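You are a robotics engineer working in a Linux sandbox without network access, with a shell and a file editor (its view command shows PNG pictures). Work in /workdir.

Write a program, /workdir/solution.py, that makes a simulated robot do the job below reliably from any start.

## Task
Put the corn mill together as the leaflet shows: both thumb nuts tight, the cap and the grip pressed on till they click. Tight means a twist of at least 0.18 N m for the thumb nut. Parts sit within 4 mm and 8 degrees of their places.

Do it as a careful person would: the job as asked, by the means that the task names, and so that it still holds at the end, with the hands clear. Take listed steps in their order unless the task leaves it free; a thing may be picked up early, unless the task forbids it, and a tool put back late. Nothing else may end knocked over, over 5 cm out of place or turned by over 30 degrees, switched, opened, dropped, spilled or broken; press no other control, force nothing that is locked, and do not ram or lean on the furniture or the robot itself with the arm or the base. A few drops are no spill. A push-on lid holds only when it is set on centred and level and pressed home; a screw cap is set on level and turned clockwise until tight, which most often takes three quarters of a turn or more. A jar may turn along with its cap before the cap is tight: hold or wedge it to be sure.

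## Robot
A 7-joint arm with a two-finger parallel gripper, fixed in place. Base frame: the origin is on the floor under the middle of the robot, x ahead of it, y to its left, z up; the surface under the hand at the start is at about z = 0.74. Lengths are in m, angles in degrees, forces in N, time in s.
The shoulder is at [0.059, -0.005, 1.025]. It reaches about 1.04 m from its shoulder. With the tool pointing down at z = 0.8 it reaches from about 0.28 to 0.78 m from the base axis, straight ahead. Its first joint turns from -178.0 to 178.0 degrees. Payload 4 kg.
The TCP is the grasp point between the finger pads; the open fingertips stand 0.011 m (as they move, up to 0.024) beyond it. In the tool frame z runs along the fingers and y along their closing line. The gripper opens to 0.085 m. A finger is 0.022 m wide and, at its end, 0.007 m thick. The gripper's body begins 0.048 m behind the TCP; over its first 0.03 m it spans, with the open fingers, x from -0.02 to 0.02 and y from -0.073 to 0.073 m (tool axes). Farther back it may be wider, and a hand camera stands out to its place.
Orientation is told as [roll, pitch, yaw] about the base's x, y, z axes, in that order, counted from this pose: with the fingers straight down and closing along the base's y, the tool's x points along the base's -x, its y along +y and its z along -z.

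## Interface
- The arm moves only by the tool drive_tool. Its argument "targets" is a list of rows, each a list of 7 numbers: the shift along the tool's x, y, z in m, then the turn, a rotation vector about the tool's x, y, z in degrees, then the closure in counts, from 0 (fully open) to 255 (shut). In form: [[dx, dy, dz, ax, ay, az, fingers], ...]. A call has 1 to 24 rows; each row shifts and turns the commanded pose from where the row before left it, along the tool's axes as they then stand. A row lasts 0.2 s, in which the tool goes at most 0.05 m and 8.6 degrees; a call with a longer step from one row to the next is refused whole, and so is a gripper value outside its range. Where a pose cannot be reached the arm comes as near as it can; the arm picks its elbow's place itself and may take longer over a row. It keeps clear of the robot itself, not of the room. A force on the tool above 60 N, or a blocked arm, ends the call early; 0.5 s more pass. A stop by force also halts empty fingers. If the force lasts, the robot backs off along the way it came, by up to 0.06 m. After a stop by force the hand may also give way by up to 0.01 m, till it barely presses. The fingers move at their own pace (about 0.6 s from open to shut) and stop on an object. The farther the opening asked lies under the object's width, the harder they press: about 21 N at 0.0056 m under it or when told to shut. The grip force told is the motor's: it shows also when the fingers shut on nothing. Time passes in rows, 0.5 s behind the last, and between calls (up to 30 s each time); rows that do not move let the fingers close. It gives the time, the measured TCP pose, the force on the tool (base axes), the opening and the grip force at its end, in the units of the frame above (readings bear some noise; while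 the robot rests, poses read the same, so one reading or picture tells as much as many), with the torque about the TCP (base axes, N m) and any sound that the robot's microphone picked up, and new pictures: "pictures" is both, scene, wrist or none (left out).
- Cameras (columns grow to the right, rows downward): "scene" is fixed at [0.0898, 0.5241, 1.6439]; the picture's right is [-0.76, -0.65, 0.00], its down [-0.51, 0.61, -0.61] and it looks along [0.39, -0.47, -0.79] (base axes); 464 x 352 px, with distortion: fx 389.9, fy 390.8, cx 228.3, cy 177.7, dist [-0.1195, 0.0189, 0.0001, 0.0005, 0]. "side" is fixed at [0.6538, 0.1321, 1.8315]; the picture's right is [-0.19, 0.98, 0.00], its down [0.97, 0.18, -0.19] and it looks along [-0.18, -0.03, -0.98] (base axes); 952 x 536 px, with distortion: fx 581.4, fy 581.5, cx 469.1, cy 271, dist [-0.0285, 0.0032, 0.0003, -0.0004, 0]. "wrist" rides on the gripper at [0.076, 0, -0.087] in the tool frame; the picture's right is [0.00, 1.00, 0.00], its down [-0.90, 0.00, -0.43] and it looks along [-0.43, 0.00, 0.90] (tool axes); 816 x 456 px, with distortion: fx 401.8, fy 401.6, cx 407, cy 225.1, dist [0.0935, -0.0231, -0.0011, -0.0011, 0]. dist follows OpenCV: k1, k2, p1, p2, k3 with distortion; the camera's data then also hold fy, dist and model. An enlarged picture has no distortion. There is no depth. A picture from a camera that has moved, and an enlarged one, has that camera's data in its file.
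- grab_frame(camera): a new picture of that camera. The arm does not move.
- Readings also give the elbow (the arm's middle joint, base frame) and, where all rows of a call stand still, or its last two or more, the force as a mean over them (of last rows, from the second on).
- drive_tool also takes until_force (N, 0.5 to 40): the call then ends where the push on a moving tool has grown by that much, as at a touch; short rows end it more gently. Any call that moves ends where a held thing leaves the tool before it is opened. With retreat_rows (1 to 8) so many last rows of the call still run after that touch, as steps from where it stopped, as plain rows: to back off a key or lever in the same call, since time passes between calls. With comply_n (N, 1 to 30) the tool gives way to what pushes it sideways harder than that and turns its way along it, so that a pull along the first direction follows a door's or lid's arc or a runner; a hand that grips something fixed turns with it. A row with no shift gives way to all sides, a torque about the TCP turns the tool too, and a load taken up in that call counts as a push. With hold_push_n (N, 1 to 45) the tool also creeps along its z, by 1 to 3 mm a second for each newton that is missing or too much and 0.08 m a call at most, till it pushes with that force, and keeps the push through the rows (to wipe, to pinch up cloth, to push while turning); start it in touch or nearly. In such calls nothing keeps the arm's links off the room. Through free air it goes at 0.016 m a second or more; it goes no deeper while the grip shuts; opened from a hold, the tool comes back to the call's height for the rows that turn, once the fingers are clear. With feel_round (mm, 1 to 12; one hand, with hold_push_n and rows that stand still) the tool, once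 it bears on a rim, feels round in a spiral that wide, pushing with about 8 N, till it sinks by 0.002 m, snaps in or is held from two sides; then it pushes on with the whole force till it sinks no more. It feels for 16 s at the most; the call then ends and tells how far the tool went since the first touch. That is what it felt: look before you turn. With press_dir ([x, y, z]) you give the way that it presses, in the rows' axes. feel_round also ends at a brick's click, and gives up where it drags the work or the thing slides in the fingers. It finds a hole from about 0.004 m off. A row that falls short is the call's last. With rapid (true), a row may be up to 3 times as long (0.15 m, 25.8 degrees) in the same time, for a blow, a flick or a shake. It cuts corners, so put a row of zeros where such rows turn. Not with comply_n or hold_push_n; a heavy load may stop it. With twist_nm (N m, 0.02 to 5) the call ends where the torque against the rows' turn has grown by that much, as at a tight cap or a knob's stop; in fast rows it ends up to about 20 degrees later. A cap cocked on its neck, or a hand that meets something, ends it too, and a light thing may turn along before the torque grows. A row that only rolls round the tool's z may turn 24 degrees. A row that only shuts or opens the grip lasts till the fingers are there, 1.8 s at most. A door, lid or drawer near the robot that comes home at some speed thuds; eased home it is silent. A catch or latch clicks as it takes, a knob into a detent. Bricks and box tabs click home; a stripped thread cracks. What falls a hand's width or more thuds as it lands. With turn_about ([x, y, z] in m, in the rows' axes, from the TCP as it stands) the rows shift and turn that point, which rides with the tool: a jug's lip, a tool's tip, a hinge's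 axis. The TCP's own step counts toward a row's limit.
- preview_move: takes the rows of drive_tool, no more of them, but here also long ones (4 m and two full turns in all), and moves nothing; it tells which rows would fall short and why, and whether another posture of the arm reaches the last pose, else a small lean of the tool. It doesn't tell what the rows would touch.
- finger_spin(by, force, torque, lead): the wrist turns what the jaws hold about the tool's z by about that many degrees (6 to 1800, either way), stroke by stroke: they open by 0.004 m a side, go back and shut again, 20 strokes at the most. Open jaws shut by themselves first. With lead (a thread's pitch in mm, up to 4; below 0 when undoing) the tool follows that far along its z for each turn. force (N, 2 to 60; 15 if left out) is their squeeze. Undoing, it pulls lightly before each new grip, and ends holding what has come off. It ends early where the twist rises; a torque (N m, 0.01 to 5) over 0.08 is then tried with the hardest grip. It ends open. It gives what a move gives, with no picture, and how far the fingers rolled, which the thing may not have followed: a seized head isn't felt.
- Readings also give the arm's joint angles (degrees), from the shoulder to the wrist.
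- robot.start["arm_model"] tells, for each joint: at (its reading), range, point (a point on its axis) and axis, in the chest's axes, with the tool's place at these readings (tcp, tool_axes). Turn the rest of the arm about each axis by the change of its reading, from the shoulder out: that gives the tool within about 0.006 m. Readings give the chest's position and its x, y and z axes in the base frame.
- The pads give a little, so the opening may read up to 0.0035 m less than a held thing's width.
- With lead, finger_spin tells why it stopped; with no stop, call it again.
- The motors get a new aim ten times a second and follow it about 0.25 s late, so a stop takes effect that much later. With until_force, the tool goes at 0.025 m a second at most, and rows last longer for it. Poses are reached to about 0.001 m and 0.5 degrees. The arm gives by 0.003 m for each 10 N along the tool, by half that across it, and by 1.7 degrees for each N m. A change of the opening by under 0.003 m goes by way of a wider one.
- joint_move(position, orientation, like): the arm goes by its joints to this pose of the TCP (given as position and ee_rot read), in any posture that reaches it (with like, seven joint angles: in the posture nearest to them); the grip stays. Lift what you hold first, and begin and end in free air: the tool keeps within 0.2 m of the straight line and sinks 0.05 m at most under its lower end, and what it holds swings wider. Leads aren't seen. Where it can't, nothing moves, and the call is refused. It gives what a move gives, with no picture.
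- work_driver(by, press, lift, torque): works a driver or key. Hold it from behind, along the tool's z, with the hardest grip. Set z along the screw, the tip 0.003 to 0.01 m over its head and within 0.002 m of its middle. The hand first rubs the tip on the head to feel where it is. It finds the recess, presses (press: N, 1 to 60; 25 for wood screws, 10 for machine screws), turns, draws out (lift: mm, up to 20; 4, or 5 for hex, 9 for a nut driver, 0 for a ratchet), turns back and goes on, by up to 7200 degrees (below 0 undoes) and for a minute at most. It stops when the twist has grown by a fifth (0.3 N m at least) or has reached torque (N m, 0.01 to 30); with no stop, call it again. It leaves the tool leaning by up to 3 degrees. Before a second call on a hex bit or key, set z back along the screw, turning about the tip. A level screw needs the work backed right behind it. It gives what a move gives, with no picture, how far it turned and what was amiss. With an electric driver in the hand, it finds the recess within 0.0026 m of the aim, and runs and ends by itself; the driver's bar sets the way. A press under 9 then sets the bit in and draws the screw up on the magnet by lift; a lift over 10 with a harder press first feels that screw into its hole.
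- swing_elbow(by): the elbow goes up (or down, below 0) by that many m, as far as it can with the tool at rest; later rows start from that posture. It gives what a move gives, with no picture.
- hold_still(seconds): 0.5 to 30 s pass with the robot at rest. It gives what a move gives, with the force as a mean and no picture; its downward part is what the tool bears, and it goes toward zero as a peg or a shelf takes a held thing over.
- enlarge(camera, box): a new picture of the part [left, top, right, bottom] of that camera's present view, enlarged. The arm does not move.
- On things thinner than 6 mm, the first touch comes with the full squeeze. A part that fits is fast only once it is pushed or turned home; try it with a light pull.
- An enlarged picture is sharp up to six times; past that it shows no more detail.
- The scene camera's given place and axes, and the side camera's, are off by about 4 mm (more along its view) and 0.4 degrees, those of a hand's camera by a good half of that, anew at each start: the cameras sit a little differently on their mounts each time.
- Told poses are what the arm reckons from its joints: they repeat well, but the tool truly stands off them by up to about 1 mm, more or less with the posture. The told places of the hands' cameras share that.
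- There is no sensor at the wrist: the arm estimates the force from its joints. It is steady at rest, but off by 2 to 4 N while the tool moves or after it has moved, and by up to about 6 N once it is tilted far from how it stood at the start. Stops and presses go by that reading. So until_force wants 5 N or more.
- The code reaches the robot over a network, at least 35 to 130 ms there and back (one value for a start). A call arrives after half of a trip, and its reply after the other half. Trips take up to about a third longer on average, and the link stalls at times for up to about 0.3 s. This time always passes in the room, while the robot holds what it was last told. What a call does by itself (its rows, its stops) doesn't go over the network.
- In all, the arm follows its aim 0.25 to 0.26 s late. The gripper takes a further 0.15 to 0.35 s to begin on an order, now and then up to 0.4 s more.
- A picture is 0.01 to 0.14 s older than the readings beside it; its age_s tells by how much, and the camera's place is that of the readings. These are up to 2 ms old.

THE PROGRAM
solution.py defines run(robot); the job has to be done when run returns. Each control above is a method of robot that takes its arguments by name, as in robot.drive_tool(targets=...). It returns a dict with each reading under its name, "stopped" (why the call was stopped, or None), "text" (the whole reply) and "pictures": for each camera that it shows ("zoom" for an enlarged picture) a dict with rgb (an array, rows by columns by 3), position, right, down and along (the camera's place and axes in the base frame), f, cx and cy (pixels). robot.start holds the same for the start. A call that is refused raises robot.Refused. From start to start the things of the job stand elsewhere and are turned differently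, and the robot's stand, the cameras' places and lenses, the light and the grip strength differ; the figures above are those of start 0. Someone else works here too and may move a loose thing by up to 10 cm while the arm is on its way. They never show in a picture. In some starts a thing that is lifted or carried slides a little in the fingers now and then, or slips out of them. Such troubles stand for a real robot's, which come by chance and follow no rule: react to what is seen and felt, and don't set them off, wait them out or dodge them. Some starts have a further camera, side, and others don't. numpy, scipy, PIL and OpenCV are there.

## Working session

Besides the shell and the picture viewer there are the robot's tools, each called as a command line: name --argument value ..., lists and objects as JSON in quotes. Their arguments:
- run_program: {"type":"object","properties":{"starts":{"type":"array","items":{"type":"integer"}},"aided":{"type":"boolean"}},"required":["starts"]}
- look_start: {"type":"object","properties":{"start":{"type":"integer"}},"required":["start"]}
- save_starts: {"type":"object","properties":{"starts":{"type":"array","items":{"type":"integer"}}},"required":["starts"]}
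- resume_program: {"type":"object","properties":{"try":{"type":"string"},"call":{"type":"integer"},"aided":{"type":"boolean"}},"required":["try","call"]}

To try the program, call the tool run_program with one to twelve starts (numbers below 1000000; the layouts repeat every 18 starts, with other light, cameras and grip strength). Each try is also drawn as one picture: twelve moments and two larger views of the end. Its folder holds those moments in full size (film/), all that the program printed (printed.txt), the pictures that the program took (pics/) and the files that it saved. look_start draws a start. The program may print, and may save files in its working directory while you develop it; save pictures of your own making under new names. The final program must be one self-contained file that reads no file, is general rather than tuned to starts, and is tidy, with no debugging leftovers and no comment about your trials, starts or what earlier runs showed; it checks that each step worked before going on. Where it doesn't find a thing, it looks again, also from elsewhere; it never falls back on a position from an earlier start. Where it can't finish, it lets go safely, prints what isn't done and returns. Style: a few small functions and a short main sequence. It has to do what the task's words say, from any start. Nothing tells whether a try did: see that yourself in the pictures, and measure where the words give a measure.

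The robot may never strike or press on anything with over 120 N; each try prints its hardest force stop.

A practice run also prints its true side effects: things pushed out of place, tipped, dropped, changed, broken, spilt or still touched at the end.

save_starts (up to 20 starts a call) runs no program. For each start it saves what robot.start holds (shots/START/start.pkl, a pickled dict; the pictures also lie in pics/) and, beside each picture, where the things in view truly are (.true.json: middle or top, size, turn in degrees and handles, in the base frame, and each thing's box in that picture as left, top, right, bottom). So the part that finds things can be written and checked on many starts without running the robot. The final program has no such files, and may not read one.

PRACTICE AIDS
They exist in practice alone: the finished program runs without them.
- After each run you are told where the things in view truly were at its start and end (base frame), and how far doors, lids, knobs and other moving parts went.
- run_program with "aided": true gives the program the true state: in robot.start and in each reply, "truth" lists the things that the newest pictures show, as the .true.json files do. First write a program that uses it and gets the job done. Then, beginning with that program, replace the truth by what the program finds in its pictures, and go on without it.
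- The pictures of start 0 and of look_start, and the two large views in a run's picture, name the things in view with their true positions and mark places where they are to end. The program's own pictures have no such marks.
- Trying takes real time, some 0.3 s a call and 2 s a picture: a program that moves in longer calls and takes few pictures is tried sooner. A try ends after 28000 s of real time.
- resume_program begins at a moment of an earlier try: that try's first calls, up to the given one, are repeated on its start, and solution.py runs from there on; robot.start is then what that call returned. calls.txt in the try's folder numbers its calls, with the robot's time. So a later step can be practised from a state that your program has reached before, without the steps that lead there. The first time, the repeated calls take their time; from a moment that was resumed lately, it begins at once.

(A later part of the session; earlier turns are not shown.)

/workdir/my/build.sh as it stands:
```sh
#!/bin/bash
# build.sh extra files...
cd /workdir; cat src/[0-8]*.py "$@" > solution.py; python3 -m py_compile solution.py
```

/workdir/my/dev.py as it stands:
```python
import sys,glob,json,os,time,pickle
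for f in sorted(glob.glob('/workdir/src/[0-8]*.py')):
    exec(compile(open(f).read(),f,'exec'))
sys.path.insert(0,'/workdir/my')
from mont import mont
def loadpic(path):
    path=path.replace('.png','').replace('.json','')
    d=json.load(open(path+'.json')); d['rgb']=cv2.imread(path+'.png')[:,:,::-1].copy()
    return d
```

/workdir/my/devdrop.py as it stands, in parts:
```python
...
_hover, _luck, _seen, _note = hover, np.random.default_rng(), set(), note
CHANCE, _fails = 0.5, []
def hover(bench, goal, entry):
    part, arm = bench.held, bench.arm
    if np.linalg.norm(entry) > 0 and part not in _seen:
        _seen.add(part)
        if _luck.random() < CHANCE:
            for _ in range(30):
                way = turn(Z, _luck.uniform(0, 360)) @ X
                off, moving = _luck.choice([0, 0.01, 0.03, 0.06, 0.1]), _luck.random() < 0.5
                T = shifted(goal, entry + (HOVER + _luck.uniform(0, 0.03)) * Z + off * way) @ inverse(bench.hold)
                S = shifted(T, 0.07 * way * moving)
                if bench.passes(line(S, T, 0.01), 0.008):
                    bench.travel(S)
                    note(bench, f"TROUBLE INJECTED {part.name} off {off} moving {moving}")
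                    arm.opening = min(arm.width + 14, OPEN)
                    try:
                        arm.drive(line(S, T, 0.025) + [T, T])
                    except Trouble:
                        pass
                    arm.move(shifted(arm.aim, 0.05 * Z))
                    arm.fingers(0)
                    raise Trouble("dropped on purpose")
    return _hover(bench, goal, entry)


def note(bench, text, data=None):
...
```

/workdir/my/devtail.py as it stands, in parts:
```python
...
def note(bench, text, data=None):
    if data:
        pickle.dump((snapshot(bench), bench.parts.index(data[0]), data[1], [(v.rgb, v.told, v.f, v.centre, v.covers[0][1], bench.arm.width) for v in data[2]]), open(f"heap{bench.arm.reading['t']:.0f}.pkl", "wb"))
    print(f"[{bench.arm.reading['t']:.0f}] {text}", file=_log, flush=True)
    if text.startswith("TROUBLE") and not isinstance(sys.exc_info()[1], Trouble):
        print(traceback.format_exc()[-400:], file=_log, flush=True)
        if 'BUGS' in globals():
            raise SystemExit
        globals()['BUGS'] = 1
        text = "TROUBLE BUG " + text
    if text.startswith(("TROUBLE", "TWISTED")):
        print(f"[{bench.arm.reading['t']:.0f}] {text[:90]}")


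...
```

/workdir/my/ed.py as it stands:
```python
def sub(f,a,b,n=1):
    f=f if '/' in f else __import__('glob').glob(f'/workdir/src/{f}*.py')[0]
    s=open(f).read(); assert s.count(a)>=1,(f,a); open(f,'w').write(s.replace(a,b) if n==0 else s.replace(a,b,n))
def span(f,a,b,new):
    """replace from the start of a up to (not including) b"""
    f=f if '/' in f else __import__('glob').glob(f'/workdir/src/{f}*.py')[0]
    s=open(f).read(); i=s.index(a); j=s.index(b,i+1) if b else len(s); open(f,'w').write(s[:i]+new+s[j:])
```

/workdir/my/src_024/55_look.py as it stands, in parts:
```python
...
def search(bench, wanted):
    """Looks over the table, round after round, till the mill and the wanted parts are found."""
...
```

run_program --starts '[108,109,112,113,115,119,120,125]'

```text
start 108: the program ran to its end; ended at 298 s after 162 calls; force stops 0; side effects: mill ring is still touched; picture: runs/025_start108/film.png
truly, at the start (base frame, m): mill body middle [0.636, 0.107, 0.825], turned -87.0 degrees; meal drawer middle [0.467, 0.183, 0.76], turned 64.0 degrees; burr ring middle [0.44, 0.31, 0.753], turned -177.0 degrees; burr spindle middle [0.571, 0.467, 0.815], turned 133.0 degrees; copper hopper middle [0.623, 0.334, 0.778], turned -174.0 degrees; bridge bar middle [0.705, -0.16, 0.757], turned -90.0 degrees; mill crank middle [0.595, -0.202, 0.767], turned 149.0 degrees; thumb nut middle [0.54, -0.025, 0.75], turned 114.0 degrees; thumb nut middle [0.471, -0.203, 0.747], turned -70.0 degrees; spindle cap middle [0.722, -0.051, 0.761], turned 91.0 degrees; crank grip middle [0.386, -0.117, 0.754], turned -72.0 degrees; crank board middle [0.615, -0.16, 0.746], turned -90.0 degrees
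truly, at the end (base frame, m): mill body middle [0.636, 0.107, 0.825], turned -87.0 degrees; meal drawer middle [0.611, 0.105, 0.774], turned -87.0 degrees; burr ring middle [0.741, 0.184, 0.873], turned -156.0 degrees; burr spindle middle [0.571, 0.467, 0.815], turned 133.0 degrees; copper hopper middle [0.623, 0.334, 0.778], turned -174.0 degrees; bridge bar middle [0.705, -0.16, 0.757], turned -90.0 degrees; mill crank middle [0.595, -0.202, 0.767], turned 149.0 degrees; thumb nut middle [0.54, -0.025, 0.75], turned 114.0 degrees; thumb nut middle [0.471, -0.203, 0.747], turned -70.0 degrees; spindle cap middle [0.722, -0.051, 0.761], turned 91.0 degrees; crank grip middle [0.386, -0.117, 0.754], turned -72.0 degrees; mill leaflet middle [0.878, 0.053, 0.873], turned -89.0 degrees; hopper board middle [0.615, 0.35, 0.746], turned -90.0 degrees; crank board middle [0.615, -0.16, 0.746], turned -90.0 degrees
[189] TROUBLE BUG TROUBLE INJECTED drawer off 0.1 moving True

start 109: the program ran to its end; ended at 568 s after 332 calls; force stops 0; side effects: mill bridge is still touched; picture: runs/025_start109/film.png
truly, at the start (base frame, m): mill body middle [0.661, 0.137, 0.825], turned -32.0 degrees; meal drawer middle [0.68, 0.327, 0.772], turned -122.0 degrees; burr ring middle [0.504, 0.427, 0.765], turned 61.0 degrees; burr spindle middle [0.584, 0.472, 0.815], turned -176.0 degrees; copper hopper middle [0.737, 0.5, 0.778], turned 67.0 degrees; bridge bar middle [0.52, -0.226, 0.757], turned 7.0 degrees; mill crank middle [0.748, -0.196, 0.766], turned -34.0 degrees; thumb nut middle [0.451, 0.283, 0.747], turned 104.0 degrees; thumb nut middle [0.486, 0.184, 0.747], turned 19.0 degrees; spindle cap middle [0.758, -0.11, 0.749], turned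 115.0 degrees; crank grip middle [0.493, 0.009, 0.773], turned 178.0 degrees; crank board middle [0.615, -0.11, 0.746], turned -90.0 degrees
truly, at the end (base frame, m): mill body middle [0.626, 0.13, 0.825], turned -37.0 degrees; meal drawer middle [0.611, 0.11, 0.774], turned -37.0 degrees; burr ring middle [0.627, 0.13, 0.835], turned -73.0 degrees; burr spindle middle [0.625, 0.13, 0.885], turned -127.0 degrees; copper hopper middle [0.625, 0.13, 0.858], turned 168.0 degrees; bridge bar middle [0.616, 0.209, 0.981], turned -37.0 degrees; mill crank middle [0.748, -0.196, 0.766], turned -34.0 degrees; thumb nut middle [0.451, 0.283, 0.747], turned 104.0 degrees; thumb nut middle [0.486, 0.184, 0.747], turned 19.0 degrees; spindle cap middle [0.758, -0.11, 0.749], turned 115.0 degrees; crank grip middle [0.522, -0.132, 0.773], turned 132.0 degrees; hopper board middle [0.622, 0.421, 0.746], turned -97.0 degrees; mill leaflet middle [0.89, 0.12, 0.873], turned -89.0 degrees; crank board middle [0.615, -0.11, 0.746], turned -90.0 degrees
[383] TROUBLE BUG TROUBLE INJECTED hopper off 0.03 moving False

start 112: the program ran to its end; ended at 319 s after 186 calls; force stops 0; side effects: mill ring is still touched; picture: runs/025_start112/film.png
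truly, at the start (base frame, m): mill body middle [0.657, 0.06, 0.825], turned -80.0 degrees; meal drawer middle [0.741, 0.354, 0.768], turned -91.0 degrees; burr ring middle [0.535, 0.456, 0.765], turned -48.0 degrees; burr spindle middle [0.73, 0.42, 0.803], turned -17.0 degrees; copper hopper middle [0.44, 0.24, 0.774], turned 160.0 degrees; bridge bar middle [0.349, -0.11, 0.745], turned 90.0 degrees; mill crank middle [0.618, -0.146, 0.767], turned -77.0 degrees; thumb nut middle [0.488, 0.003, 0.747], turned -113.0 degrees; thumb nut middle [0.69, -0.229, 0.759], turned -27.0 degrees; spindle cap middle [0.46, -0.072, 0.749], turned -78.0 degrees; crank grip middle [0.525, -0.052, 0.761], turned 75.0 degrees; hopper board middle [0.582, 0.331, 0.746], turned -91.0 degrees
truly, at the end (base frame, m): mill body middle [0.657, 0.06, 0.825], turned -80.0 degrees; meal drawer middle [0.633, 0.056, 0.774], turned -80.0 degrees; burr ring middle [0.581, -0.006, 0.879], turned 134.0 degrees; burr spindle middle [0.73, 0.42, 0.803], turned -17.0 degrees; copper hopper middle [0.44, 0.24, 0.774], turned 160.0 degrees; bridge bar middle [0.349, -0.11, 0.745], turned 90.0 degrees; mill crank middle [0.618, -0.146, 0.767], turned -77.0 degrees; thumb nut middle [0.42, 0.07, 0.747], turned -114.0 degrees; thumb nut middle [0.69, -0.229, 0.759], turned -27.0 degrees; spindle cap middle [0.46, -0.072, 0.749], turned -78.0 degrees; crank grip middle [0.525, -0.052, 0.761], turned 75.0 degrees; crank board middle [0.615, -0.21, 0.746], turned -90.0 degrees; mill leaflet middle [0.887, 0.021, 0.873], turned -89.0 degrees; hopper board middle [0.582, 0.331, 0.746], turned -91.0 degrees
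[139] TROUBLE the fingers did not shut on the nut as they should
[198] TROUBLE BUG TROUBLE INJECTED drawer off 0.01 moving False

start 113: the program ran to its end; ended at 368 s after 224 calls; force stops 0; side effects: mill spindle is still touched; picture: runs/025_start113/film.png
truly, at the start (base frame, m): mill body middle [0.68, 0.088, 0.825], turned -95.0 degrees; meal drawer middle [0.679, 0.31, 0.772], turned -141.0 degrees; burr ring middle [0.474, 0.092, 0.753], turned -135.0 degrees; burr spindle middle [0.511, 0.423, 0.815], turned 89.0 degrees; copper hopper middle [0.439, 0.342, 0.772], turned 168.0 degrees; bridge bar middle [0.793, -0.155, 0.752], turned -2.0 degrees; mill crank middle [0.647, -0.144, 0.767], turned -75.0 degrees; thumb nut middle [0.519, -0.326, 0.747], turned 128.0 degrees; thumb nut middle [0.519, -0.238, 0.759], turned 168.0 degrees; spindle cap middle [0.652, -0.248, 0.761], turned -3.0 degrees; crank grip middle [0.454, -0.056, 0.761], turned -177.0 degrees; hopper board middle [0.597, 0.352, 0.746], turned -99.0 degrees
truly, at the end (base frame, m): mill body middle [0.68, 0.088, 0.825], turned -95.0 degrees; meal drawer middle [0.655, 0.092, 0.774], turned -95.0 degrees; burr ring middle [0.679, 0.088, 0.835], turned -102.0 degrees; burr spindle middle [0.715, 0.017, 0.948], turned -95.0 degrees; copper hopper middle [0.439, 0.342, 0.772], turned 168.0 degrees; bridge bar middle [0.793, -0.155, 0.752], turned -2.0 degrees; mill crank middle [0.647, -0.144, 0.767], turned -75.0 degrees; thumb nut middle [0.519, -0.326, 0.747], turned 128.0 degrees; thumb nut middle [0.519, -0.238, 0.759], turned 168.0 degrees; spindle cap middle [0.652, -0.248, 0.761], turned -3.0 degrees; crank grip middle [0.454, -0.056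, 0.761], turned -177.0 degrees; mill leaflet middle [0.883, 0.115, 0.873], turned -93.0 degrees; crank board middle [0.615, -0.16, 0.746], turned -90.0 degrees; hopper board middle [0.597, 0.352, 0.746], turned -99.0 degrees
[164] TROUBLE the drawer is not where it was
[221] TROUBLE BUG TROUBLE INJECTED drawer off 0.03 moving False

start 115: the program ran to its end; ended at 537 s after 331 calls; force stops 0; side effects: mill spindle is still touched; picture: runs/025_start115/film.png
truly, at the start (base frame, m): mill body middle [0.655, -0.194, 0.825], turned -91.0 degrees; meal drawer middle [0.462, -0.041, 0.769], turned 83.0 degrees; burr ring middle [0.553, 0.117, 0.765], turned 166.0 degrees; burr spindle middle [0.483, -0.143, 0.803], turned 140.0 degrees; copper hopper middle [0.674, 0.164, 0.778], turned -22.0 degrees; bridge bar middle [0.416, -0.504, 0.745], turned 120.0 degrees; mill crank middle [0.475, -0.275, 0.761], turned 116.0 degrees; thumb nut middle [0.535, -0.559, 0.759], turned 117.0 degrees; thumb nut middle [0.64, -0.348, 0.759], turned 62.0 degrees; spindle cap middle [0.525, -0.364, 0.761], turned -20.0 degrees; crank grip middle [0.603, -0.523, 0.773], turned 37.0 degrees
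truly, at the end (base frame, m): mill body middle [0.655, -0.194, 0.825], turned -91.0 degrees; meal drawer middle [0.63, -0.195, 0.774], turned -91.0 degrees; burr ring middle [0.656, -0.194, 0.835], turned 103.0 degrees; burr spindle middle [0.677, -0.174, 0.933], turned -2.0 degrees; copper hopper middle [0.674, 0.164, 0.778], turned -22.0 degrees; bridge bar middle [0.416, -0.504, 0.745], turned 120.0 degrees; mill crank middle [0.375, -0.213, 0.755], turned 150.0 degrees; thumb nut middle [0.535, -0.559, 0.759], turned 117.0 degrees; thumb nut middle [0.64, -0.348, 0.759], turned 62.0 degrees; spindle cap middle [0.525, -0.364, 0.761], turned -20.0 degrees; crank grip middle [0.603, -0.523, 0.773], turned 37.0 degrees; mill leaflet middle [0.885, -0.209, 0.873], turned -91.0 degrees; hopper board middle [0.604, 0.068, 0.746], turned -89.0 degrees; crank board middle [0.629, -0.439, 0.746], turned -91.0 degrees
[237] TROUBLE BUG TROUBLE INJECTED drawer off 0.03 moving True
[307] TROUBLE the drawer has left the fingers
[426] TROUBLE the arm was stopped: stopped in row 23: the held thing left the tool; the commande

start 119: the program ran to its end; ended at 582 s after 368 calls; force stops 0; side effects: mill hopper is still touched; picture: runs/025_start119/film.png
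truly, at the start (base frame, m): mill body middle [0.614, 0.021, 0.825], turned -88.0 degrees; meal drawer middle [0.605, 0.255, 0.772], turned -76.0 degrees; burr ring middle [0.557, 0.378, 0.765], turned -138.0 degrees; burr spindle middle [0.471, 0.1, 0.803], turned 180.0 degrees; copper hopper middle [0.747, 0.371, 0.778], turned -42.0 degrees; bridge bar middle [0.402, -0.215, 0.745], turned -153.0 degrees; mill crank middle [0.439, -0.011, 0.755], turned 67.0 degrees; thumb nut middle [0.662, -0.318, 0.759], turned -86.0 degrees; thumb nut middle [0.651, -0.143, 0.759], turned 73.0 degrees; spindle cap middle [0.76, -0.077, 0.749], turned -165.0 degrees; crank grip middle [0.56, -0.117, 0.773], turned -25.0 degrees; hopper board middle [0.63, 0.315, 0.746], turned -86.0 degrees
truly, at the end (base frame, m): mill body middle [0.614, 0.021, 0.825], turned -88.0 degrees; meal drawer middle [0.589, 0.019, 0.774], turned -87.0 degrees; burr ring middle [0.615, 0.021, 0.835], turned -113.0 degrees; burr spindle middle [0.614, 0.021, 0.885], turned 5.0 degrees; copper hopper middle [0.71, 0.001, 1.001], turned -53.0 degrees; bridge bar middle [0.402, -0.215, 0.745], turned -153.0 degrees; mill crank middle [0.412, -0.328, 0.755], turned 0.0 degrees; thumb nut middle [0.662, -0.318, 0.759], turned -86.0 degrees; thumb nut middle [0.651, -0.143, 0.759], turned 73.0 degrees; spindle cap middle [0.76, -0.077, 0.749], turned -165.0 degrees; crank grip middle [0.56, -0.117, 0.773], turned -25.0 degrees; mill leaflet middle [0.885, 0.04, 0.873], turned -90.0 degrees; crank board middle [0.615, -0.21, 0.746], turned -90.0 degrees
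[238] TROUBLE BUG TROUBLE INJECTED drawer off 0.03 moving False
[385] TROUBLE the arm was stopped: stopped in row 21: the held thing left the tool; the commande

start 120: the program ran to its end; ended at 1142 s after 510 calls; force stops 0; side effects: mill cap is still touched; picture: runs/025_start120/film.png
truly, at the start (base frame, m): mill body middle [0.548, 0.101, 0.825], turned -145.0 degrees; meal drawer middle [0.444, 0.384, 0.76], turned -171.0 degrees; burr ring middle [0.721, 0.145, 0.753], turned -67.0 degrees; burr spindle middle [0.55, 0.471, 0.815], turned -154.0 degrees; copper hopper middle [0.653, 0.347, 0.778], turned 104.0 degrees; bridge bar middle [0.735, -0.093, 0.757], turned -94.0 degrees; mill crank middle [0.642, -0.213, 0.767], turned -77.0 degrees; thumb nut middle [0.46, -0.205, 0.747], turned 119.0 degrees; thumb nut middle [0.475, -0.053, 0.747], turned -121.0 degrees; spindle cap middle [0.522, -0.325, 0.749], turned 118.0 degrees; crank grip middle [0.457, -0.101, 0.761], turned 10.0 degrees; hopper board middle [0.615, 0.379, 0.746], turned -91.0 degrees
truly, at the end (base frame, m): mill body middle [0.548, 0.101, 0.825], turned -145.0 degrees; meal drawer middle [0.534, 0.122, 0.774], turned -145.0 degrees; burr ring middle [0.548, 0.101, 0.835], turned 65.0 degrees; burr spindle middle [0.549, 0.102, 0.885], turned -56.0 degrees; copper hopper middle [0.548, 0.101, 0.858], turned 105.0 degrees; bridge bar middle [0.549, 0.101, 0.897], turned -144.0 degrees; mill crank middle [0.51, 0.075, 0.934], turned -145.0 degrees; thumb nut middle [0.493, 0.062, 0.909], turned -84.0 degrees; thumb nut middle [0.603, 0.141, 0.909], turned 110.0 degrees; spindle cap middle [0.451, 0.098, 1.004], turned -54.0 degrees; crank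 grip middle [0.457, -0.101, 0.761], turned 10.0 degrees; crank board middle [0.615, -0.16, 0.746], turned -90.0 degrees; hopper board middle [0.615, 0.379, 0.746], turned -91.0 degrees
[282] TROUBLE the arm was stopped: stopped in row 12: the held thing left the tool; the commande
[424] TROUBLE BUG TROUBLE INJECTED nut off 0.0 moving True
[512] TROUBLE the arm was stopped: stopped in row 10: the held thing left the tool; the commande

start 125: the program ran to its end; ended at 544 s after 331 calls; force stops 0; side effects: mill nut0 is still touched; picture: runs/025_start125/film.png
truly, at the start (base frame, m): mill body middle [0.646, 0.075, 0.825], turned -87.0 degrees; meal drawer middle [0.623, 0.271, 0.772], turned 166.0 degrees; burr ring middle [0.439, 0.366, 0.753], turned -178.0 degrees; burr spindle middle [0.536, 0.455, 0.815], turned -48.0 degrees; copper hopper middle [0.72, 0.429, 0.778], turned 20.0 degrees; bridge bar middle [0.678, -0.18, 0.757], turned -93.0 degrees; mill crank middle [0.569, -0.168, 0.767], turned -160.0 degrees; thumb nut middle [0.451, 0.022, 0.747], turned 59.0 degrees; thumb nut middle [0.646, -0.048, 0.759], turned 127.0 degrees; spindle cap middle [0.557, -0.267, 0.761], turned -69.0 degrees; crank grip middle [0.5, 0.088, 0.761], turned -149.0 degrees
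truly, at the end (base frame, m): mill body middle [0.646, 0.075, 0.825], turned -87.0 degrees; meal drawer middle [0.621, 0.074, 0.774], turned -87.0 degrees; burr ring middle [0.646, 0.076, 0.835], turned -152.0 degrees; burr spindle middle [0.645, 0.076, 0.885], turned 133.0 degrees; copper hopper middle [0.646, 0.076, 0.858], turned 54.0 degrees; bridge bar middle [0.646, 0.075, 0.897], turned 92.0 degrees; mill crank middle [0.6, -0.106, 0.767], turned -166.0 degrees; thumb nut middle [0.557, 0.091, 0.953], turned -104.0 degrees; thumb nut middle [0.646, -0.048, 0.759], turned 127.0 degrees; spindle cap middle [0.557, -0.267, 0.761], turned -69.0 degrees; crank grip middle [0.532, -0.084, 0.773], turned -135.0 degrees; crank board middle [0.615, -0.16, 0.746], turned -90.0 degrees; hopper board middle [0.62, 0.346, 0.746], turned -96.0 degrees; mill leaflet middle [0.89, 0.072, 0.873], turned -88.0 degrees
[302] TROUBLE BUG TROUBLE INJECTED ring off 0.01 moving False
```

```bash
cd /workdir && python3 - <<'E'
import sys; sys.path.insert(0,'my')
from ed import *
sub('my/devdrop.py','note(bench, f"TROUBLE INJECTED {part.name} off {off} moving {moving}")','note(bench, f"INJECTED {part.name} off {off} moving {moving}")')
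sub('my/devdrop.py','if _luck.random() < CHANCE:','if _luck.random() < CHANCE and part.name != "drawer":')
sub('my/devtail.py','("TROUBLE", "TWISTED")','("TROUBLE", "TWISTED", "INJECTED")')
sub('my/devtail.py','''print(f"[{bench.arm.reading['t']:.0f}] {text[:90]}")''','''print(f"[{bench.arm.reading['t']:.0f}] {'slip' if 'held thing left' in text else text[:90].replace('TROUBLE ', '')}", end="; ")''')
E
my/build.sh my/devtail.py my/devdrop.py
```

```text
(no output)
```

run_program --starts '[108,109,112,113,115,119,120,125]'

```text
start 108: the program ran to its end; ended at 1101 s after 627 calls; force stops 0; side effects: none; picture: runs/026_start108/film.png
truly, at the start (base frame, m): mill body middle [0.636, 0.107, 0.825], turned -87.0 degrees; meal drawer middle [0.467, 0.183, 0.76], turned 64.0 degrees; burr ring middle [0.44, 0.31, 0.753], turned -177.0 degrees; burr spindle middle [0.571, 0.467, 0.815], turned 133.0 degrees; copper hopper middle [0.623, 0.334, 0.778], turned -174.0 degrees; bridge bar middle [0.705, -0.16, 0.757], turned -90.0 degrees; mill crank middle [0.595, -0.202, 0.767], turned 149.0 degrees; thumb nut middle [0.54, -0.025, 0.75], turned 114.0 degrees; thumb nut middle [0.471, -0.203, 0.747], turned -70.0 degrees; spindle cap middle [0.722, -0.051, 0.761], turned 91.0 degrees; crank grip middle [0.386, -0.117, 0.754], turned -72.0 degrees; crank board middle [0.615, -0.16, 0.746], turned -90.0 degrees
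truly, at the end (base frame, m): mill body middle [0.636, 0.107, 0.825], turned -87.0 degrees; meal drawer middle [0.611, 0.107, 0.774], turned -87.0 degrees; burr ring middle [0.634, 0.106, 0.835], turned 92.0 degrees; burr spindle middle [0.669, 0.062, 0.842], turned 83.0 degrees; copper hopper middle [0.369, 0.368, 0.766], turned 162.0 degrees; bridge bar middle [0.705, -0.16, 0.757], turned -90.0 degrees; mill crank middle [0.595, -0.202, 0.767], turned 149.0 degrees; thumb nut middle [0.54, -0.025, 0.75], turned 114.0 degrees; thumb nut middle [0.471, -0.203, 0.747], turned -70.0 degrees; spindle cap middle [0.722, -0.051, 0.761], turned 91.0 degrees; crank grip middle [0.386, -0.117, 0.754], turned -72.0 degrees; hopper board middle [0.615, 0.35, 0.746], turned -90.0 degrees
[228] the fingers did not shut on the ring as they should; [362] INJECTED hopper off 0.0 moving True; [493] the hopper has slid in the fingers; [637] the hopper has slid in the fingers; [716] the hopper has slid in the fingers; [801] the hopper has slid in the fingers; [897] the hopper has slid in the fingers; [974] the hopper has slid in the fingers; [1074] the hopper has slid in the fingers; Not done: hopper, bar, nut, nut, crank, cap, grip

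start 109: the program ran to its end; ended at 1512 s after 718 calls; force stops 0; side effects: none; picture: runs/026_start109/film.png
truly, at the start (base frame, m): mill body middle [0.661, 0.137, 0.825], turned -32.0 degrees; meal drawer middle [0.68, 0.327, 0.772], turned -122.0 degrees; burr ring middle [0.504, 0.427, 0.765], turned 61.0 degrees; burr spindle middle [0.584, 0.472, 0.815], turned -176.0 degrees; copper hopper middle [0.737, 0.5, 0.778], turned 67.0 degrees; bridge bar middle [0.52, -0.226, 0.757], turned 7.0 degrees; mill crank middle [0.748, -0.196, 0.766], turned -34.0 degrees; thumb nut middle [0.451, 0.283, 0.747], turned 104.0 degrees; thumb nut middle [0.486, 0.184, 0.747], turned 19.0 degrees; spindle cap middle [0.758, -0.11, 0.749], turned 115.0 degrees; crank grip middle [0.493, 0.009, 0.773], turned 178.0 degrees; crank board middle [0.615, -0.11, 0.746], turned -90.0 degrees
truly, at the end (base frame, m): mill body middle [0.625, 0.129, 0.825], turned -37.0 degrees; meal drawer middle [0.611, 0.109, 0.774], turned -37.0 degrees; burr ring middle [0.625, 0.129, 0.835], turned 134.0 degrees; burr spindle middle [0.626, 0.129, 0.885], turned 52.0 degrees; copper hopper middle [0.624, 0.128, 0.858], turned 28.0 degrees; bridge bar middle [0.626, 0.129, 0.897], turned -37.0 degrees; mill crank middle [0.663, 0.1, 0.917], turned -38.0 degrees; thumb nut middle [0.571, 0.17, 0.909], turned 128.0 degrees; thumb nut middle [0.68, 0.088, 0.909], turned -152.0 degrees; spindle cap middle [0.639, 0.121, 0.945], turned 31.0 degrees; crank grip middle [0.522, -0.132, 0.773], turned 132.0 degrees; crank board middle [0.615, -0.11, 0.746], turned -90.0 degrees; mill leaflet middle [0.897, 0.12, 0.873], turned -90.0 degrees
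[984] INJECTED crank off 0.01 moving True; [1116] INJECTED cap off 0.01 moving True; [1232] the cap does not go down into its place; [1357] the cap does not show in its place; [1440] no way to take hold of the cap; [1482] no way to take hold of the cap;

start 112: the program ran to its end; ended at 530 s after 331 calls; force stops 0; side effects: none; picture: runs/026_start112/film.png
truly, at the start (base frame, m): mill body middle [0.657, 0.06, 0.825], turned -80.0 degrees; meal drawer middle [0.741, 0.354, 0.768], turned -91.0 degrees; burr ring middle [0.535, 0.456, 0.765], turned -48.0 degrees; burr spindle middle [0.73, 0.42, 0.803], turned -17.0 degrees; copper hopper middle [0.44, 0.24, 0.774], turned 160.0 degrees; bridge bar middle [0.349, -0.11, 0.745], turned 90.0 degrees; mill crank middle [0.618, -0.146, 0.767], turned -77.0 degrees; thumb nut middle [0.488, 0.003, 0.747], turned -113.0 degrees; thumb nut middle [0.69, -0.229, 0.759], turned -27.0 degrees; spindle cap middle [0.46, -0.072, 0.749], turned -78.0 degrees; crank grip middle [0.525, -0.052, 0.761], turned 75.0 degrees; hopper board middle [0.582, 0.331, 0.746], turned -91.0 degrees
truly, at the end (base frame, m): mill body middle [0.657, 0.06, 0.825], turned -80.0 degrees; meal drawer middle [0.633, 0.054, 0.774], turned -80.0 degrees; burr ring middle [0.658, 0.059, 0.835], turned -16.0 degrees; burr spindle middle [0.657, 0.06, 0.885], turned 133.0 degrees; copper hopper middle [0.657, 0.058, 0.858], turned -49.0 degrees; bridge bar middle [0.779, 0.069, 0.752], turned -91.0 degrees; mill crank middle [0.619, -0.146, 0.767], turned -77.0 degrees; thumb nut middle [0.457, -0.268, 0.747], turned -158.0 degrees; thumb nut middle [0.69, -0.229, 0.759], turned -27.0 degrees; spindle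 cap middle [0.46, -0.072, 0.749], turned -78.0 degrees; crank grip middle [0.525, -0.052, 0.761], turned 75.0 degrees; mill leaflet middle [0.889, 0.021, 0.873], turned -89.0 degrees; hopper board middle [0.582, 0.332, 0.746], turned -91.0 degrees
[271] INJECTED spindle off 0.03 moving False; [473] INJECTED bar off 0.01 moving True; [512] no way to take hold of the bar; [524] no way to take hold of the bar;

start 113: the program ran to its end; ended at 1453 s after 707 calls; force stops 0; side effects: mill nut0 on the floor; picture: runs/026_start113/film.png
truly, at the start (base frame, m): mill body middle [0.68, 0.088, 0.825], turned -95.0 degrees; meal drawer middle [0.679, 0.31, 0.772], turned -141.0 degrees; burr ring middle [0.474, 0.092, 0.753], turned -135.0 degrees; burr spindle middle [0.511, 0.423, 0.815], turned 89.0 degrees; copper hopper middle [0.439, 0.342, 0.772], turned 168.0 degrees; bridge bar middle [0.793, -0.155, 0.752], turned -2.0 degrees; mill crank middle [0.647, -0.144, 0.767], turned -75.0 degrees; thumb nut middle [0.519, -0.326, 0.747], turned 128.0 degrees; thumb nut middle [0.519, -0.238, 0.759], turned 168.0 degrees; spindle cap middle [0.652, -0.248, 0.761], turned -3.0 degrees; crank grip middle [0.454, -0.056, 0.761], turned -177.0 degrees; hopper board middle [0.597, 0.352, 0.746], turned -99.0 degrees
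truly, at the end (base frame, m): mill body middle [0.68, 0.088, 0.825], turned -95.0 degrees; meal drawer middle [0.654, 0.091, 0.774], turned -95.0 degrees; burr ring middle [0.679, 0.09, 0.835], turned 54.0 degrees; burr spindle middle [0.68, 0.09, 0.885], turned -61.0 degrees; copper hopper middle [0.677, 0.089, 0.858], turned -96.0 degrees; bridge bar middle [0.68, 0.089, 0.897], turned -96.0 degrees; mill crank middle [0.647, -0.144, 0.767], turned -75.0 degrees; thumb nut middle [0.192, 0.466, 0.007], turned -36.0 degrees; thumb nut middle [0.686, 0.156, 0.909], turned 86.0 degrees; spindle cap middle [0.652, -0.248, 0.761], turned -3.0 degrees; crank grip middle [0.454, -0.056, 0.761], turned -177.0 degrees; mill leaflet middle [0.883, 0.115, 0.873], turned -93.0 degrees; crank board middle [0.615, -0.16, 0.746], turned -90.0 degrees
[288] INJECTED spindle off 0.01 moving False; [618] the fingers did not shut on the bar as they should; [670] INJECTED bar off 0.1 moving False; [1100] INJECTED nut off 0.01 moving False; [1277] not found: nut, nut; [1448] not found: nut, nut;

start 115: the program ran to its end; ended at 1276 s after 644 calls; force stops 0; side effects: none; picture: runs/026_start115/film.png
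truly, at the start (base frame, m): mill body middle [0.655, -0.194, 0.825], turned -91.0 degrees; meal drawer middle [0.462, -0.041, 0.769], turned 83.0 degrees; burr ring middle [0.553, 0.117, 0.765], turned 166.0 degrees; burr spindle middle [0.483, -0.143, 0.803], turned 140.0 degrees; copper hopper middle [0.674, 0.164, 0.778], turned -22.0 degrees; bridge bar middle [0.416, -0.504, 0.745], turned 120.0 degrees; mill crank middle [0.475, -0.275, 0.761], turned 116.0 degrees; thumb nut middle [0.535, -0.559, 0.759], turned 117.0 degrees; thumb nut middle [0.64, -0.348, 0.759], turned 62.0 degrees; spindle cap middle [0.525, -0.364, 0.761], turned -20.0 degrees; crank grip middle [0.603, -0.523, 0.773], turned 37.0 degrees
truly, at the end (base frame, m): mill body middle [0.655, -0.194, 0.825], turned -91.0 degrees; meal drawer middle [0.63, -0.194, 0.774], turned -91.0 degrees; burr ring middle [0.656, -0.194, 0.835], turned -10.0 degrees; burr spindle middle [0.656, -0.194, 0.885], turned 71.0 degrees; copper hopper middle [0.656, -0.193, 0.858], turned -65.0 degrees; bridge bar middle [0.655, -0.194, 0.897], turned 89.0 degrees; mill crank middle [0.368, -0.22, 0.755], turned 141.0 degrees; thumb nut middle [0.636, -0.248, 0.829], turned 120.0 degrees; thumb nut middle [0.657, -0.126, 0.909], turned -75.0 degrees; spindle cap middle [0.525, -0.364, 0.761], turned -20.0 degrees; crank grip middle [0.603, -0.523, 0.773], turned 37.0 degrees; crank board middle [0.629, -0.439, 0.746], turned -91.0 degrees; mill leaflet middle [0.885, -0.209, 0.873], turned -91.0 degrees; hopper board middle [0.604, 0.068, 0.746], turned -89.0 degrees
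[216] slip; [390] INJECTED spindle off 0.06 moving False; [666] INJECTED bar off 0.03 moving True; [779] INJECTED nut off 0.0 moving False; [1147] INJECTED nut off 0.01 moving True; [1239] no way to take hold of the nut; [1260] no way to take hold of the nut;

start 119: the program ran to its end; ended at 1925 s after 1014 calls; force stops 0; side effects: mill bridge was dropped, not set down; mill ring was dropped, not set down; mill nut0 was dropped, not set down; mill hopper was dropped, not set down; picture: runs/026_start119/film.png
truly, at the start (base frame, m): mill body middle [0.614, 0.021, 0.825], turned -88.0 degrees; meal drawer middle [0.605, 0.255, 0.772], turned -76.0 degrees; burr ring middle [0.557, 0.378, 0.765], turned -138.0 degrees; burr spindle middle [0.471, 0.1, 0.803], turned 180.0 degrees; copper hopper middle [0.747, 0.371, 0.778], turned -42.0 degrees; bridge bar middle [0.402, -0.215, 0.745], turned -153.0 degrees; mill crank middle [0.439, -0.011, 0.755], turned 67.0 degrees; thumb nut middle [0.662, -0.318, 0.759], turned -86.0 degrees; thumb nut middle [0.651, -0.143, 0.759], turned 73.0 degrees; spindle cap middle [0.76, -0.077, 0.749], turned -165.0 degrees; crank grip middle [0.56, -0.117, 0.773], turned -25.0 degrees; hopper board middle [0.63, 0.315, 0.746], turned -86.0 degrees
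truly, at the end (base frame, m): mill body middle [0.614, 0.021, 0.825], turned -88.0 degrees; meal drawer middle [0.589, 0.021, 0.774], turned -88.0 degrees; burr ring middle [0.614, 0.021, 0.835], turned -22.0 degrees; burr spindle middle [0.614, 0.021, 0.885], turned -88.0 degrees; copper hopper middle [0.615, 0.02, 0.858], turned 176.0 degrees; bridge bar middle [0.614, 0.021, 0.897], turned -88.0 degrees; mill crank middle [0.616, -0.027, 0.934], turned -88.0 degrees; thumb nut middle [0.617, -0.047, 0.909], turned -176.0 degrees; thumb nut middle [0.612, 0.089, 0.909], turned 136.0 degrees; spindle cap middle [0.614, 0.021, 0.948], turned 91.0 degrees; crank grip middle [0.617, -0.076, 0.947], turned 103.0 degrees; crank board middle [0.615, -0.21, 0.746], turned -90.0 degrees; mill leaflet middle [0.886, 0.04, 0.873], turned -90.0 degrees
[290] INJECTED ring off 0.06 moving True; [352] slip; [441] slip; [629] INJECTED hopper off 0.06 moving True; [787] INJECTED bar off 0.06 moving False; [1196] INJECTED nut off 0.1 moving False; [1308] slip; [1726] slip; [1798] the grip has left the fingers; The mill is put together.

start 120: the program ran to its end; ended at 932 s after 540 calls; force stops 0; side effects: none; picture: runs/026_start120/film.png
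truly, at the start (base frame, m): mill body middle [0.548, 0.101, 0.825], turned -145.0 degrees; meal drawer middle [0.444, 0.384, 0.76], turned -171.0 degrees; burr ring middle [0.721, 0.145, 0.753], turned -67.0 degrees; burr spindle middle [0.55, 0.471, 0.815], turned -154.0 degrees; copper hopper middle [0.653, 0.347, 0.778], turned 104.0 degrees; bridge bar middle [0.735, -0.093, 0.757], turned -94.0 degrees; mill crank middle [0.642, -0.213, 0.767], turned -77.0 degrees; thumb nut middle [0.46, -0.205, 0.747], turned 119.0 degrees; thumb nut middle [0.475, -0.053, 0.747], turned -121.0 degrees; spindle cap middle [0.522, -0.325, 0.749], turned 118.0 degrees; crank grip middle [0.457, -0.101, 0.761], turned 10.0 degrees; hopper board middle [0.615, 0.379, 0.746], turned -91.0 degrees
truly, at the end (base frame, m): mill body middle [0.548, 0.101, 0.825], turned -145.0 degrees; meal drawer middle [0.534, 0.122, 0.774], turned -145.0 degrees; burr ring middle [0.547, 0.101, 0.835], turned 86.0 degrees; burr spindle middle [0.549, 0.101, 0.885], turned 120.0 degrees; copper hopper middle [0.545, 0.102, 0.858], turned 85.0 degrees; bridge bar middle [0.549, 0.101, 0.897], turned -145.0 degrees; mill crank middle [0.642, -0.213, 0.767], turned -77.0 degrees; thumb nut middle [0.46, -0.205, 0.747], turned 119.0 degrees; thumb nut middle [0.577, 0.112, 0.909], turned 0.0 degrees; spindle cap middle [0.522, -0.325, 0.749], turned 118.0 degrees; crank grip middle [0.553, -0.086, 0.773], turned 48.0 degrees; crank board middle [0.615, -0.16, 0.746], turned -90.0 degrees; mill leaflet middle [0.886, 0.092, 0.873], turned -89.0 degrees
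[254] INJECTED spindle off 0.01 moving False; [367] slip; [607] INJECTED bar off 0.1 moving True; [662] slip; [764] INJECTED nut off 0.0 moving False; [883] no way to take hold of the nut; [909] no way to take hold of the nut;

start 125: the program ran to its end; ended at 1674 s after 812 calls; force stops 0; side effects: none; picture: runs/026_start125/film.png
truly, at the start (base frame, m): mill body middle [0.646, 0.075, 0.825], turned -87.0 degrees; meal drawer middle [0.623, 0.271, 0.772], turned 166.0 degrees; burr ring middle [0.439, 0.366, 0.753], turned -178.0 degrees; burr spindle middle [0.536, 0.455, 0.815], turned -48.0 degrees; copper hopper middle [0.72, 0.429, 0.778], turned 20.0 degrees; bridge bar middle [0.678, -0.18, 0.757], turned -93.0 degrees; mill crank middle [0.569, -0.168, 0.767], turned -160.0 degrees; thumb nut middle [0.451, 0.022, 0.747], turned 59.0 degrees; thumb nut middle [0.646, -0.048, 0.759], turned 127.0 degrees; spindle cap middle [0.557, -0.267, 0.761], turned -69.0 degrees; crank grip middle [0.5, 0.088, 0.761], turned -149.0 degrees
truly, at the end (base frame, m): mill body middle [0.646, 0.076, 0.825], turned -87.0 degrees; meal drawer middle [0.62, 0.075, 0.774], turned -87.0 degrees; burr ring middle [0.645, 0.075, 0.835], turned -2.0 degrees; burr spindle middle [0.646, 0.075, 0.885], turned -178.0 degrees; copper hopper middle [0.645, 0.074, 0.858], turned 41.0 degrees; bridge bar middle [0.645, 0.075, 0.897], turned 92.0 degrees; mill crank middle [0.648, 0.027, 0.934], turned -88.0 degrees; thumb nut middle [0.642, 0.143, 0.909], turned 140.0 degrees; thumb nut middle [0.649, 0.008, 0.909], turned 100.0 degrees; spindle cap middle [0.646, 0.075, 0.948], turned 28.0 degrees; crank grip middle [0.649, -0.021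, 0.947], turned -131.0 degrees; mill leaflet middle [0.89, 0.072, 0.873], turned -88.0 degrees; crank board middle [0.615, -0.16, 0.746], turned -90.0 degrees
[343] INJECTED spindle off 0.01 moving True; [593] INJECTED nut off 0.0 moving True; [646] the nut is not where it was; [1117] INJECTED nut off 0.01 moving False; [1543] INJECTED cap off 0.1 moving False; The mill is put together.
```

```bash
cd /workdir; python3 - <<'E'
import glob,re,numpy as np
out=[]
for f in sorted(glob.glob('runs/0[12]*/log.txt')):
    if not re.search(r'/0(15|19|24|25|26)_',f): continue
    L=open(f).read().split('\n'); mill=None; part=None
    for i,l in enumerate(L):
        m=re.search(r'\] mill [\d.]+ at \[(.*?)\]',l)
        if m: mill=np.array(m.group(1).split(),float)
        m=re.search(r'\] pick (\w+)',l)
        if m: part=m.group(1)
        if 'held thing left' in l or 'has left the fingers' in l:
            for k in L[i+1:i+8]:
                m=re.search(r'inspect %s: \w+ ([\d.]+) at \[(.*?)\] tilt (\d+)'%part,k)
                if m:
                    p=np.array(m.group(2).split(),float); out.append(f"{part} d{np.linalg.norm((p-mill)[:2])*100:.0f} z{(p[2]-.74)*1000:.0f} t{m.group(3)}"); break
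            else: out.append(part+' ?')
print(len(out),'; '.join(out))
E
echo; sed -n '/INJECTED hopper/,$p' runs/026_start108/log.txt | cut -c1-110 | head -32; echo;  sed -n '/INJECTED crank/,/INJECTED cap/p' runs/026_start109/log.txt | cut -c1-110
```

```text
33 drawer d15 z12 t0; hopper d30 z12 t0; spindle ?; ring d41 z12 t0; nut d15 z15 t180; spindle d19 z18 t96; crank d21 z1 t2; drawer d14 z-1 t1; ring d19 z43 t109; drawer d33 z12 t0; drawer d29 z12 t0; nut d21 z0 t0; nut d41 z0 t0; grip d35 z10 t80; hopper d32 z59 t172; bar d22 z0 t0; drawer d18 z0 t0; ring d15 z12 t0; ring d22 z0 t0; spindle d20 z12 t0; drawer d14 z0 t0; ring d19 z12 t0; spindle d22 z17 t96; hopper d26 z12 t0; nut d24 z26 t90; drawer d22 z8 t18; ring d13 z0 t0; spindle d29 z18 t97; nut d13 z0 t0; grip d31 z12 t84; grip d34 z12 t84; spindle d43 z17 t97; bar d14 z0 t0

[362] INJECTED hopper off 0.0 moving True
[402] inspect hopper: hopper 0.87 at [0.504 0.477 0.769] tilt 64
[410] pick hopper cost 7.5 lean -60 seen 0.91/0.87 [ 0.4 -0.6 -0.7]
[430]  hold 0.90 0.90 w 3.0 [-4.6  0.2 -1.7] [0.1 7.3 0.6]
[438]  down [ 0.3  0.8 -1.4]
[442]  put 0.90 [-0.   0.9 -0.1]
[448] pick hopper cost 1.1 lean -24 seen 0.89/0.87 [0.2 0.3 0.1]
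[460]  hold 0.82 0.82 w 4.4 [ 2.5  0.1 -1.3] [ 0.9 -0.  -0.2]
[460]  base 0.70 [ 0.9 -0.2  0. ]
[472]  down [ 0.1 -0.3 20.5]
[489]  felt [-0.  -0.6 18.7] None
[493]  hold 0.25 0.81 w 4.1 [-0.7 -0.3  2.2] [-0.8 10.   0.3]
[493] TROUBLE the hopper has slid in the fingers
[503]  hold 0.83 0.83 w 4.1 [ 0.  -0.  -0.1] [-0.2 -0.3  0.1]
[511]  down [ 0.4 -0.6  0.2]
[515]  put 0.89 [-0.1  0.4 -0.3]
[521] pick hopper cost 1.1 lean -24 seen 0.92/0.87 [ 0.1  0.  -0.1]
[540]  hold 0.48 0.83 w 5.2 [ 4.  -0.8 -1.9] [-1.7 -1.4 -0.2]
[540]  base 0.71 [ 0.7 -0.3 -0. ]
[559]  down [ 0.1  0.3 17.5]
[576]  felt [ 3.7 -2.  16. ] None
[580]  hold 0.57 0.83 w 4.8 [-0.7 -0.8 -0.6] [-2.9  6.5  0.1]
[580]  base 0.69 [ 1.2 -0.3  0. ]
[599]  down [ 0.9 -0.2 19.2]
[616]  felt [ 0.5  0.5 16.3] None
[633]  felt [-1.9 -0.7 16.1] None
[637]  hold 0.37 0.85 w 4.4 [-1.5  0.   1.9] [-0.5  9.  -0.1]
[637] TROUBLE the hopper has slid in the fingers
[647]  hold 0.86 0.86 w 4.4 [ 0.1 -0.  -0.1] [ 0.1 -0.1 -0.1]
[655]  down [ 0.3 -0.6 -0.4]
[659]  put 0.89 [ 0.6  0.1 -0.2]
[666] pick hopper cost 1.1 lean -24 seen 0.91/0.87 [-0.2 -0.1 -0.4]

[984] INJECTED crank off 0.01 moving True
[1019] inspect crank: crank 0.60 at [0.744 0.197 0.742] tilt 11
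[1036]  pinch 7.5
[1044] pick crank cost 0.4 lean 0 seen 0.65/0.60 [1.5 0.8 0.1]
[1057]  hold 0.69 0.69 w 24.0 [ 0. -0. -0.] [-0.1  1.3 -0.2]
[1057]  base 0.77 [-0.2  0.6  0.1]
[1069]  down [ 0.8 -0.7  2.7]
[1073]  confirm 0.57 [ 2.7 -0.2  0.4] 0.6
[1082]  again 0.60 [1.6 0.4 2.7] 4.3
[1082] == cap cpu 75 q [-1.1, 40.5, 21.8, 49.8, -35.6, 99.5, -130.1]
[1094]  crank 0.61 [1.4 0.1 1. ] [ 0.1  2.  -0.7]
[1099] pick cap cost 0.9 lean 0 seen 0.82/0.86 [0.2 0.7 0.1]
[1116] INJECTED cap off 0.01 moving True
```

```bash
cd /workdir && cat my/offl.py; echo ------; cat my/d3.py; echo ------; cat my/flip.py
```

```text
exec(open('/workdir/my/dev.py').read())
import types
def note(b,t,d=None): print(t)
def bench_of(run,idx):
    s=pickle.load(open(f'runs/{run}/state{idx}.pkl','rb'))
    robot=types.SimpleNamespace(start={**s['start'],'pictures':{'wrist':{**s['lens'],'rgb':np.zeros(s['lens']['rgb'],np.uint8)}}})
    b=Bench(robot)
    for t,(T,sc,m) in zip([b.mill,*b.parts,*b.scenery],s['things']): t.T,t.score,t.mounted=T,sc,m
    b.mount.T,b.mount.stiff=s['mount']
    if s['napkin'] is not None: b.napkin.shape=Shape([Lathe(s['napkin'])])
    b.footing=s['footing']
    return b
def view_of(b,run,n,w):
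    v=View(loadpic(f'runs/{run}/pics/{n}_zoom'),b.mount); v.tool=v.told@inverse(CAMERA); v.covers=[(hand(round(w)),v.tool)]
    b.arm.reading={**b.arm.reading,'width':w*MM,'grip_force':25}
    return v
if __name__=='__main__':
  for run,idx,pi,w,tip,ns,sc in (('015_start69',0,2,11.9,74,('201','233','253'),.5),('015_start57',9,9,29.3,24,('721','757','760'),.76)):
    b=bench_of(run,idx); p=b.parts[pi]; p.score=sc
    for n in ns:
        g=Grasp(pose([0,0,(tip+fingertip(p.grasps[0].width))*MM],DOWN),p.grasps[0].width,0,0)
        b.held,b.grasp,b.hold=p,g,inverse(g.T); t=time.process_time()
        check_hold(b,view_of(b,run,n,w)); print('   ',n,round(time.process_time()-t,1))
------
exec(open('/workdir/my/data.py').read())
def coarse(s):
    b,views=load(s); f=f'/workdir/my/cache_{s}.pkl'
    P={p.name:p for p in b.parts}; nuts=[p for p in b.parts if p.name=='nut']
    order=[b.leaflet,b.mill,*b.boards,*[P[n] for n in 'hopper bar drawer crank ring grip'.split()],*nuts,P['cap'],P['spindle']]
    if os.path.exists(f):
        Ts,b.mount.T=pickle.load(open(f,'rb'))
        for p,T in zip(order,Ts): p.T=T
        return b,views
    sv=Survey(views['survey'])
    for p in order:
        c=candidates(b,sv,p)
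        tr=[np.array(t['centre']) for t in b.truth if NAMES.get(t['name'])==p.name]
        err=lambda T: min([np.linalg.norm((apply(T,p.shape.middle)-t)[:2]) for t in tr],default=0)
        if p in b.parts: c=[x for x in c if err(x[1])<.02]
        if c:
            p.T=c[0][1]
            if p not in b.boards: sv.cover([(p.shape,p.T)])
        if p is b.mill:
            sv.cover([sv.cloth()]); p.T,sc=fit(BODY,p.T,views['mill']+showing(views['survey'],p,p.T),FLAT,learn=True,others=b.others(p))
    pickle.dump(([p.T for p in order],b.mount.T),open(f,'wb'))
    return b,views
if __name__=='__main__':
  for s in map(int,sys.argv[1:]):
    b,views=coarse(s); t0=time.process_time(); out=f'{s}'
    for p in b.parts:
        if p.T is None: out+=f' {p.name} none'; continue
        t=min([t for t in b.truth if NAMES.get(t['name'])==p.name],key=lambda t:np.linalg.norm(p.middle-t['centre']))
        vs=[v for v in views.get(p.name,[]) if v.shows(p.middle[None])[0]]
        if not vs: out+=f' {p.name} noview'; continue
        sc,T=best_fit(b,p,guesses(b,p,p.T),vs)
        e=(apply(T,p.shape.middle)-t['centre'])/MM; dt=tilt_of(T)-t['tilt']
        out+=f" {p.name} {sc:.2f}"+(f"(T{t['tilt']})" if t['tilt'] else '')+(f" !e{e.round(1)}" if np.linalg.norm(e)>2.5 else '')+(f" !t{tilt_of(T):.0f}" if abs(dt)>2.5 else '')
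        if p.name in('nut','cap'):
            q=[x for x in b.parts if x.name==('cap' if p.name=='nut' else 'nut')][0]; keep=p.T; p.T=None
            out+='/%.2f'%best_fit(b,q,guesses(b,q,shifted(keep,0)),vs)[0]
        p.T=T
    print(out,f'{time.process_time()-t0:.1f}s',flush=True)
------
# can the planner recover each part from each rest?
import sys; a=sys.argv[1:]; sys.argv=sys.argv[:1]
exec(open('/workdir/my/dry.py').read().split('for s in map(int,args)')[0])
def put_down(b,goal):
    p=b.held; b.log[-1]+=f'*{tilt_of(goal):.0f}'; place(b,goal,0*Z)
    if any(between(R[2],goal[2,:3])<3 for R in p.rocks):
        p.T=p.resting(swing(goal[:3,2],Z)@goal[:3,:3],p.middle,levels_near(b,p.middle)[0])
luck=np.random.default_rng(int(a[0]))
for idx in map(int,a[2:] or (0,1,2,3,4,5,7,8,9)):
  for r in range(1,len(mill_parts()[idx].rests)):
    b=exact(int(a[0])); 
    if not workable(b,b.mill.T,.75): make_room(b)
    b.log=[]
    for p in b.parts[:idx]: p.T=b.mill.T@p.home; p.mounted=True
    p=b.parts[idx]; t0=time.process_time()
    while True:
        spot=np.r_[b.mill.T[:2,3]+luck.uniform(-.3,.3,2),0]
        T=p.resting(turn(Z,luck.uniform(0,360))@p.rests[r],spot,levels_near(b,spot)[0])
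        if .38<np.linalg.norm(spot)<.75 and b.gap(p.shape,T,.01,[p,*b.boards],False)>=.01 and np.ptp(level_under(b,apply(T,p.shape.hull)))==0: break
    p.T=T
    try:
        out=-b.mill.T[:3,1]
        if p.name=='drawer': make_room(b); goals,e=[shifted(b.mill.T@p.home,DRAWER_OUT*out+2*MM*Z)],DRAWER_RUN*out
        else: goals,e=p.alike(b.mill.T@p.home),p.entry[0]*Z
        g=fetch(b,p,goals,e); place(b,g,e)
    except Trouble as e: b.log.append('TROUBLE '+str(e))
    print(int(a[0])%18,p.name,r,f'tilt {tilt_of(T):.0f} at',spot[:2].round(2),f'mill {np.linalg.norm(spot[:2]-b.mill.T[:2,3]):.2f}:',' '.join(b.log),f'{time.process_time()-t0:.0f}s',flush=True)
```

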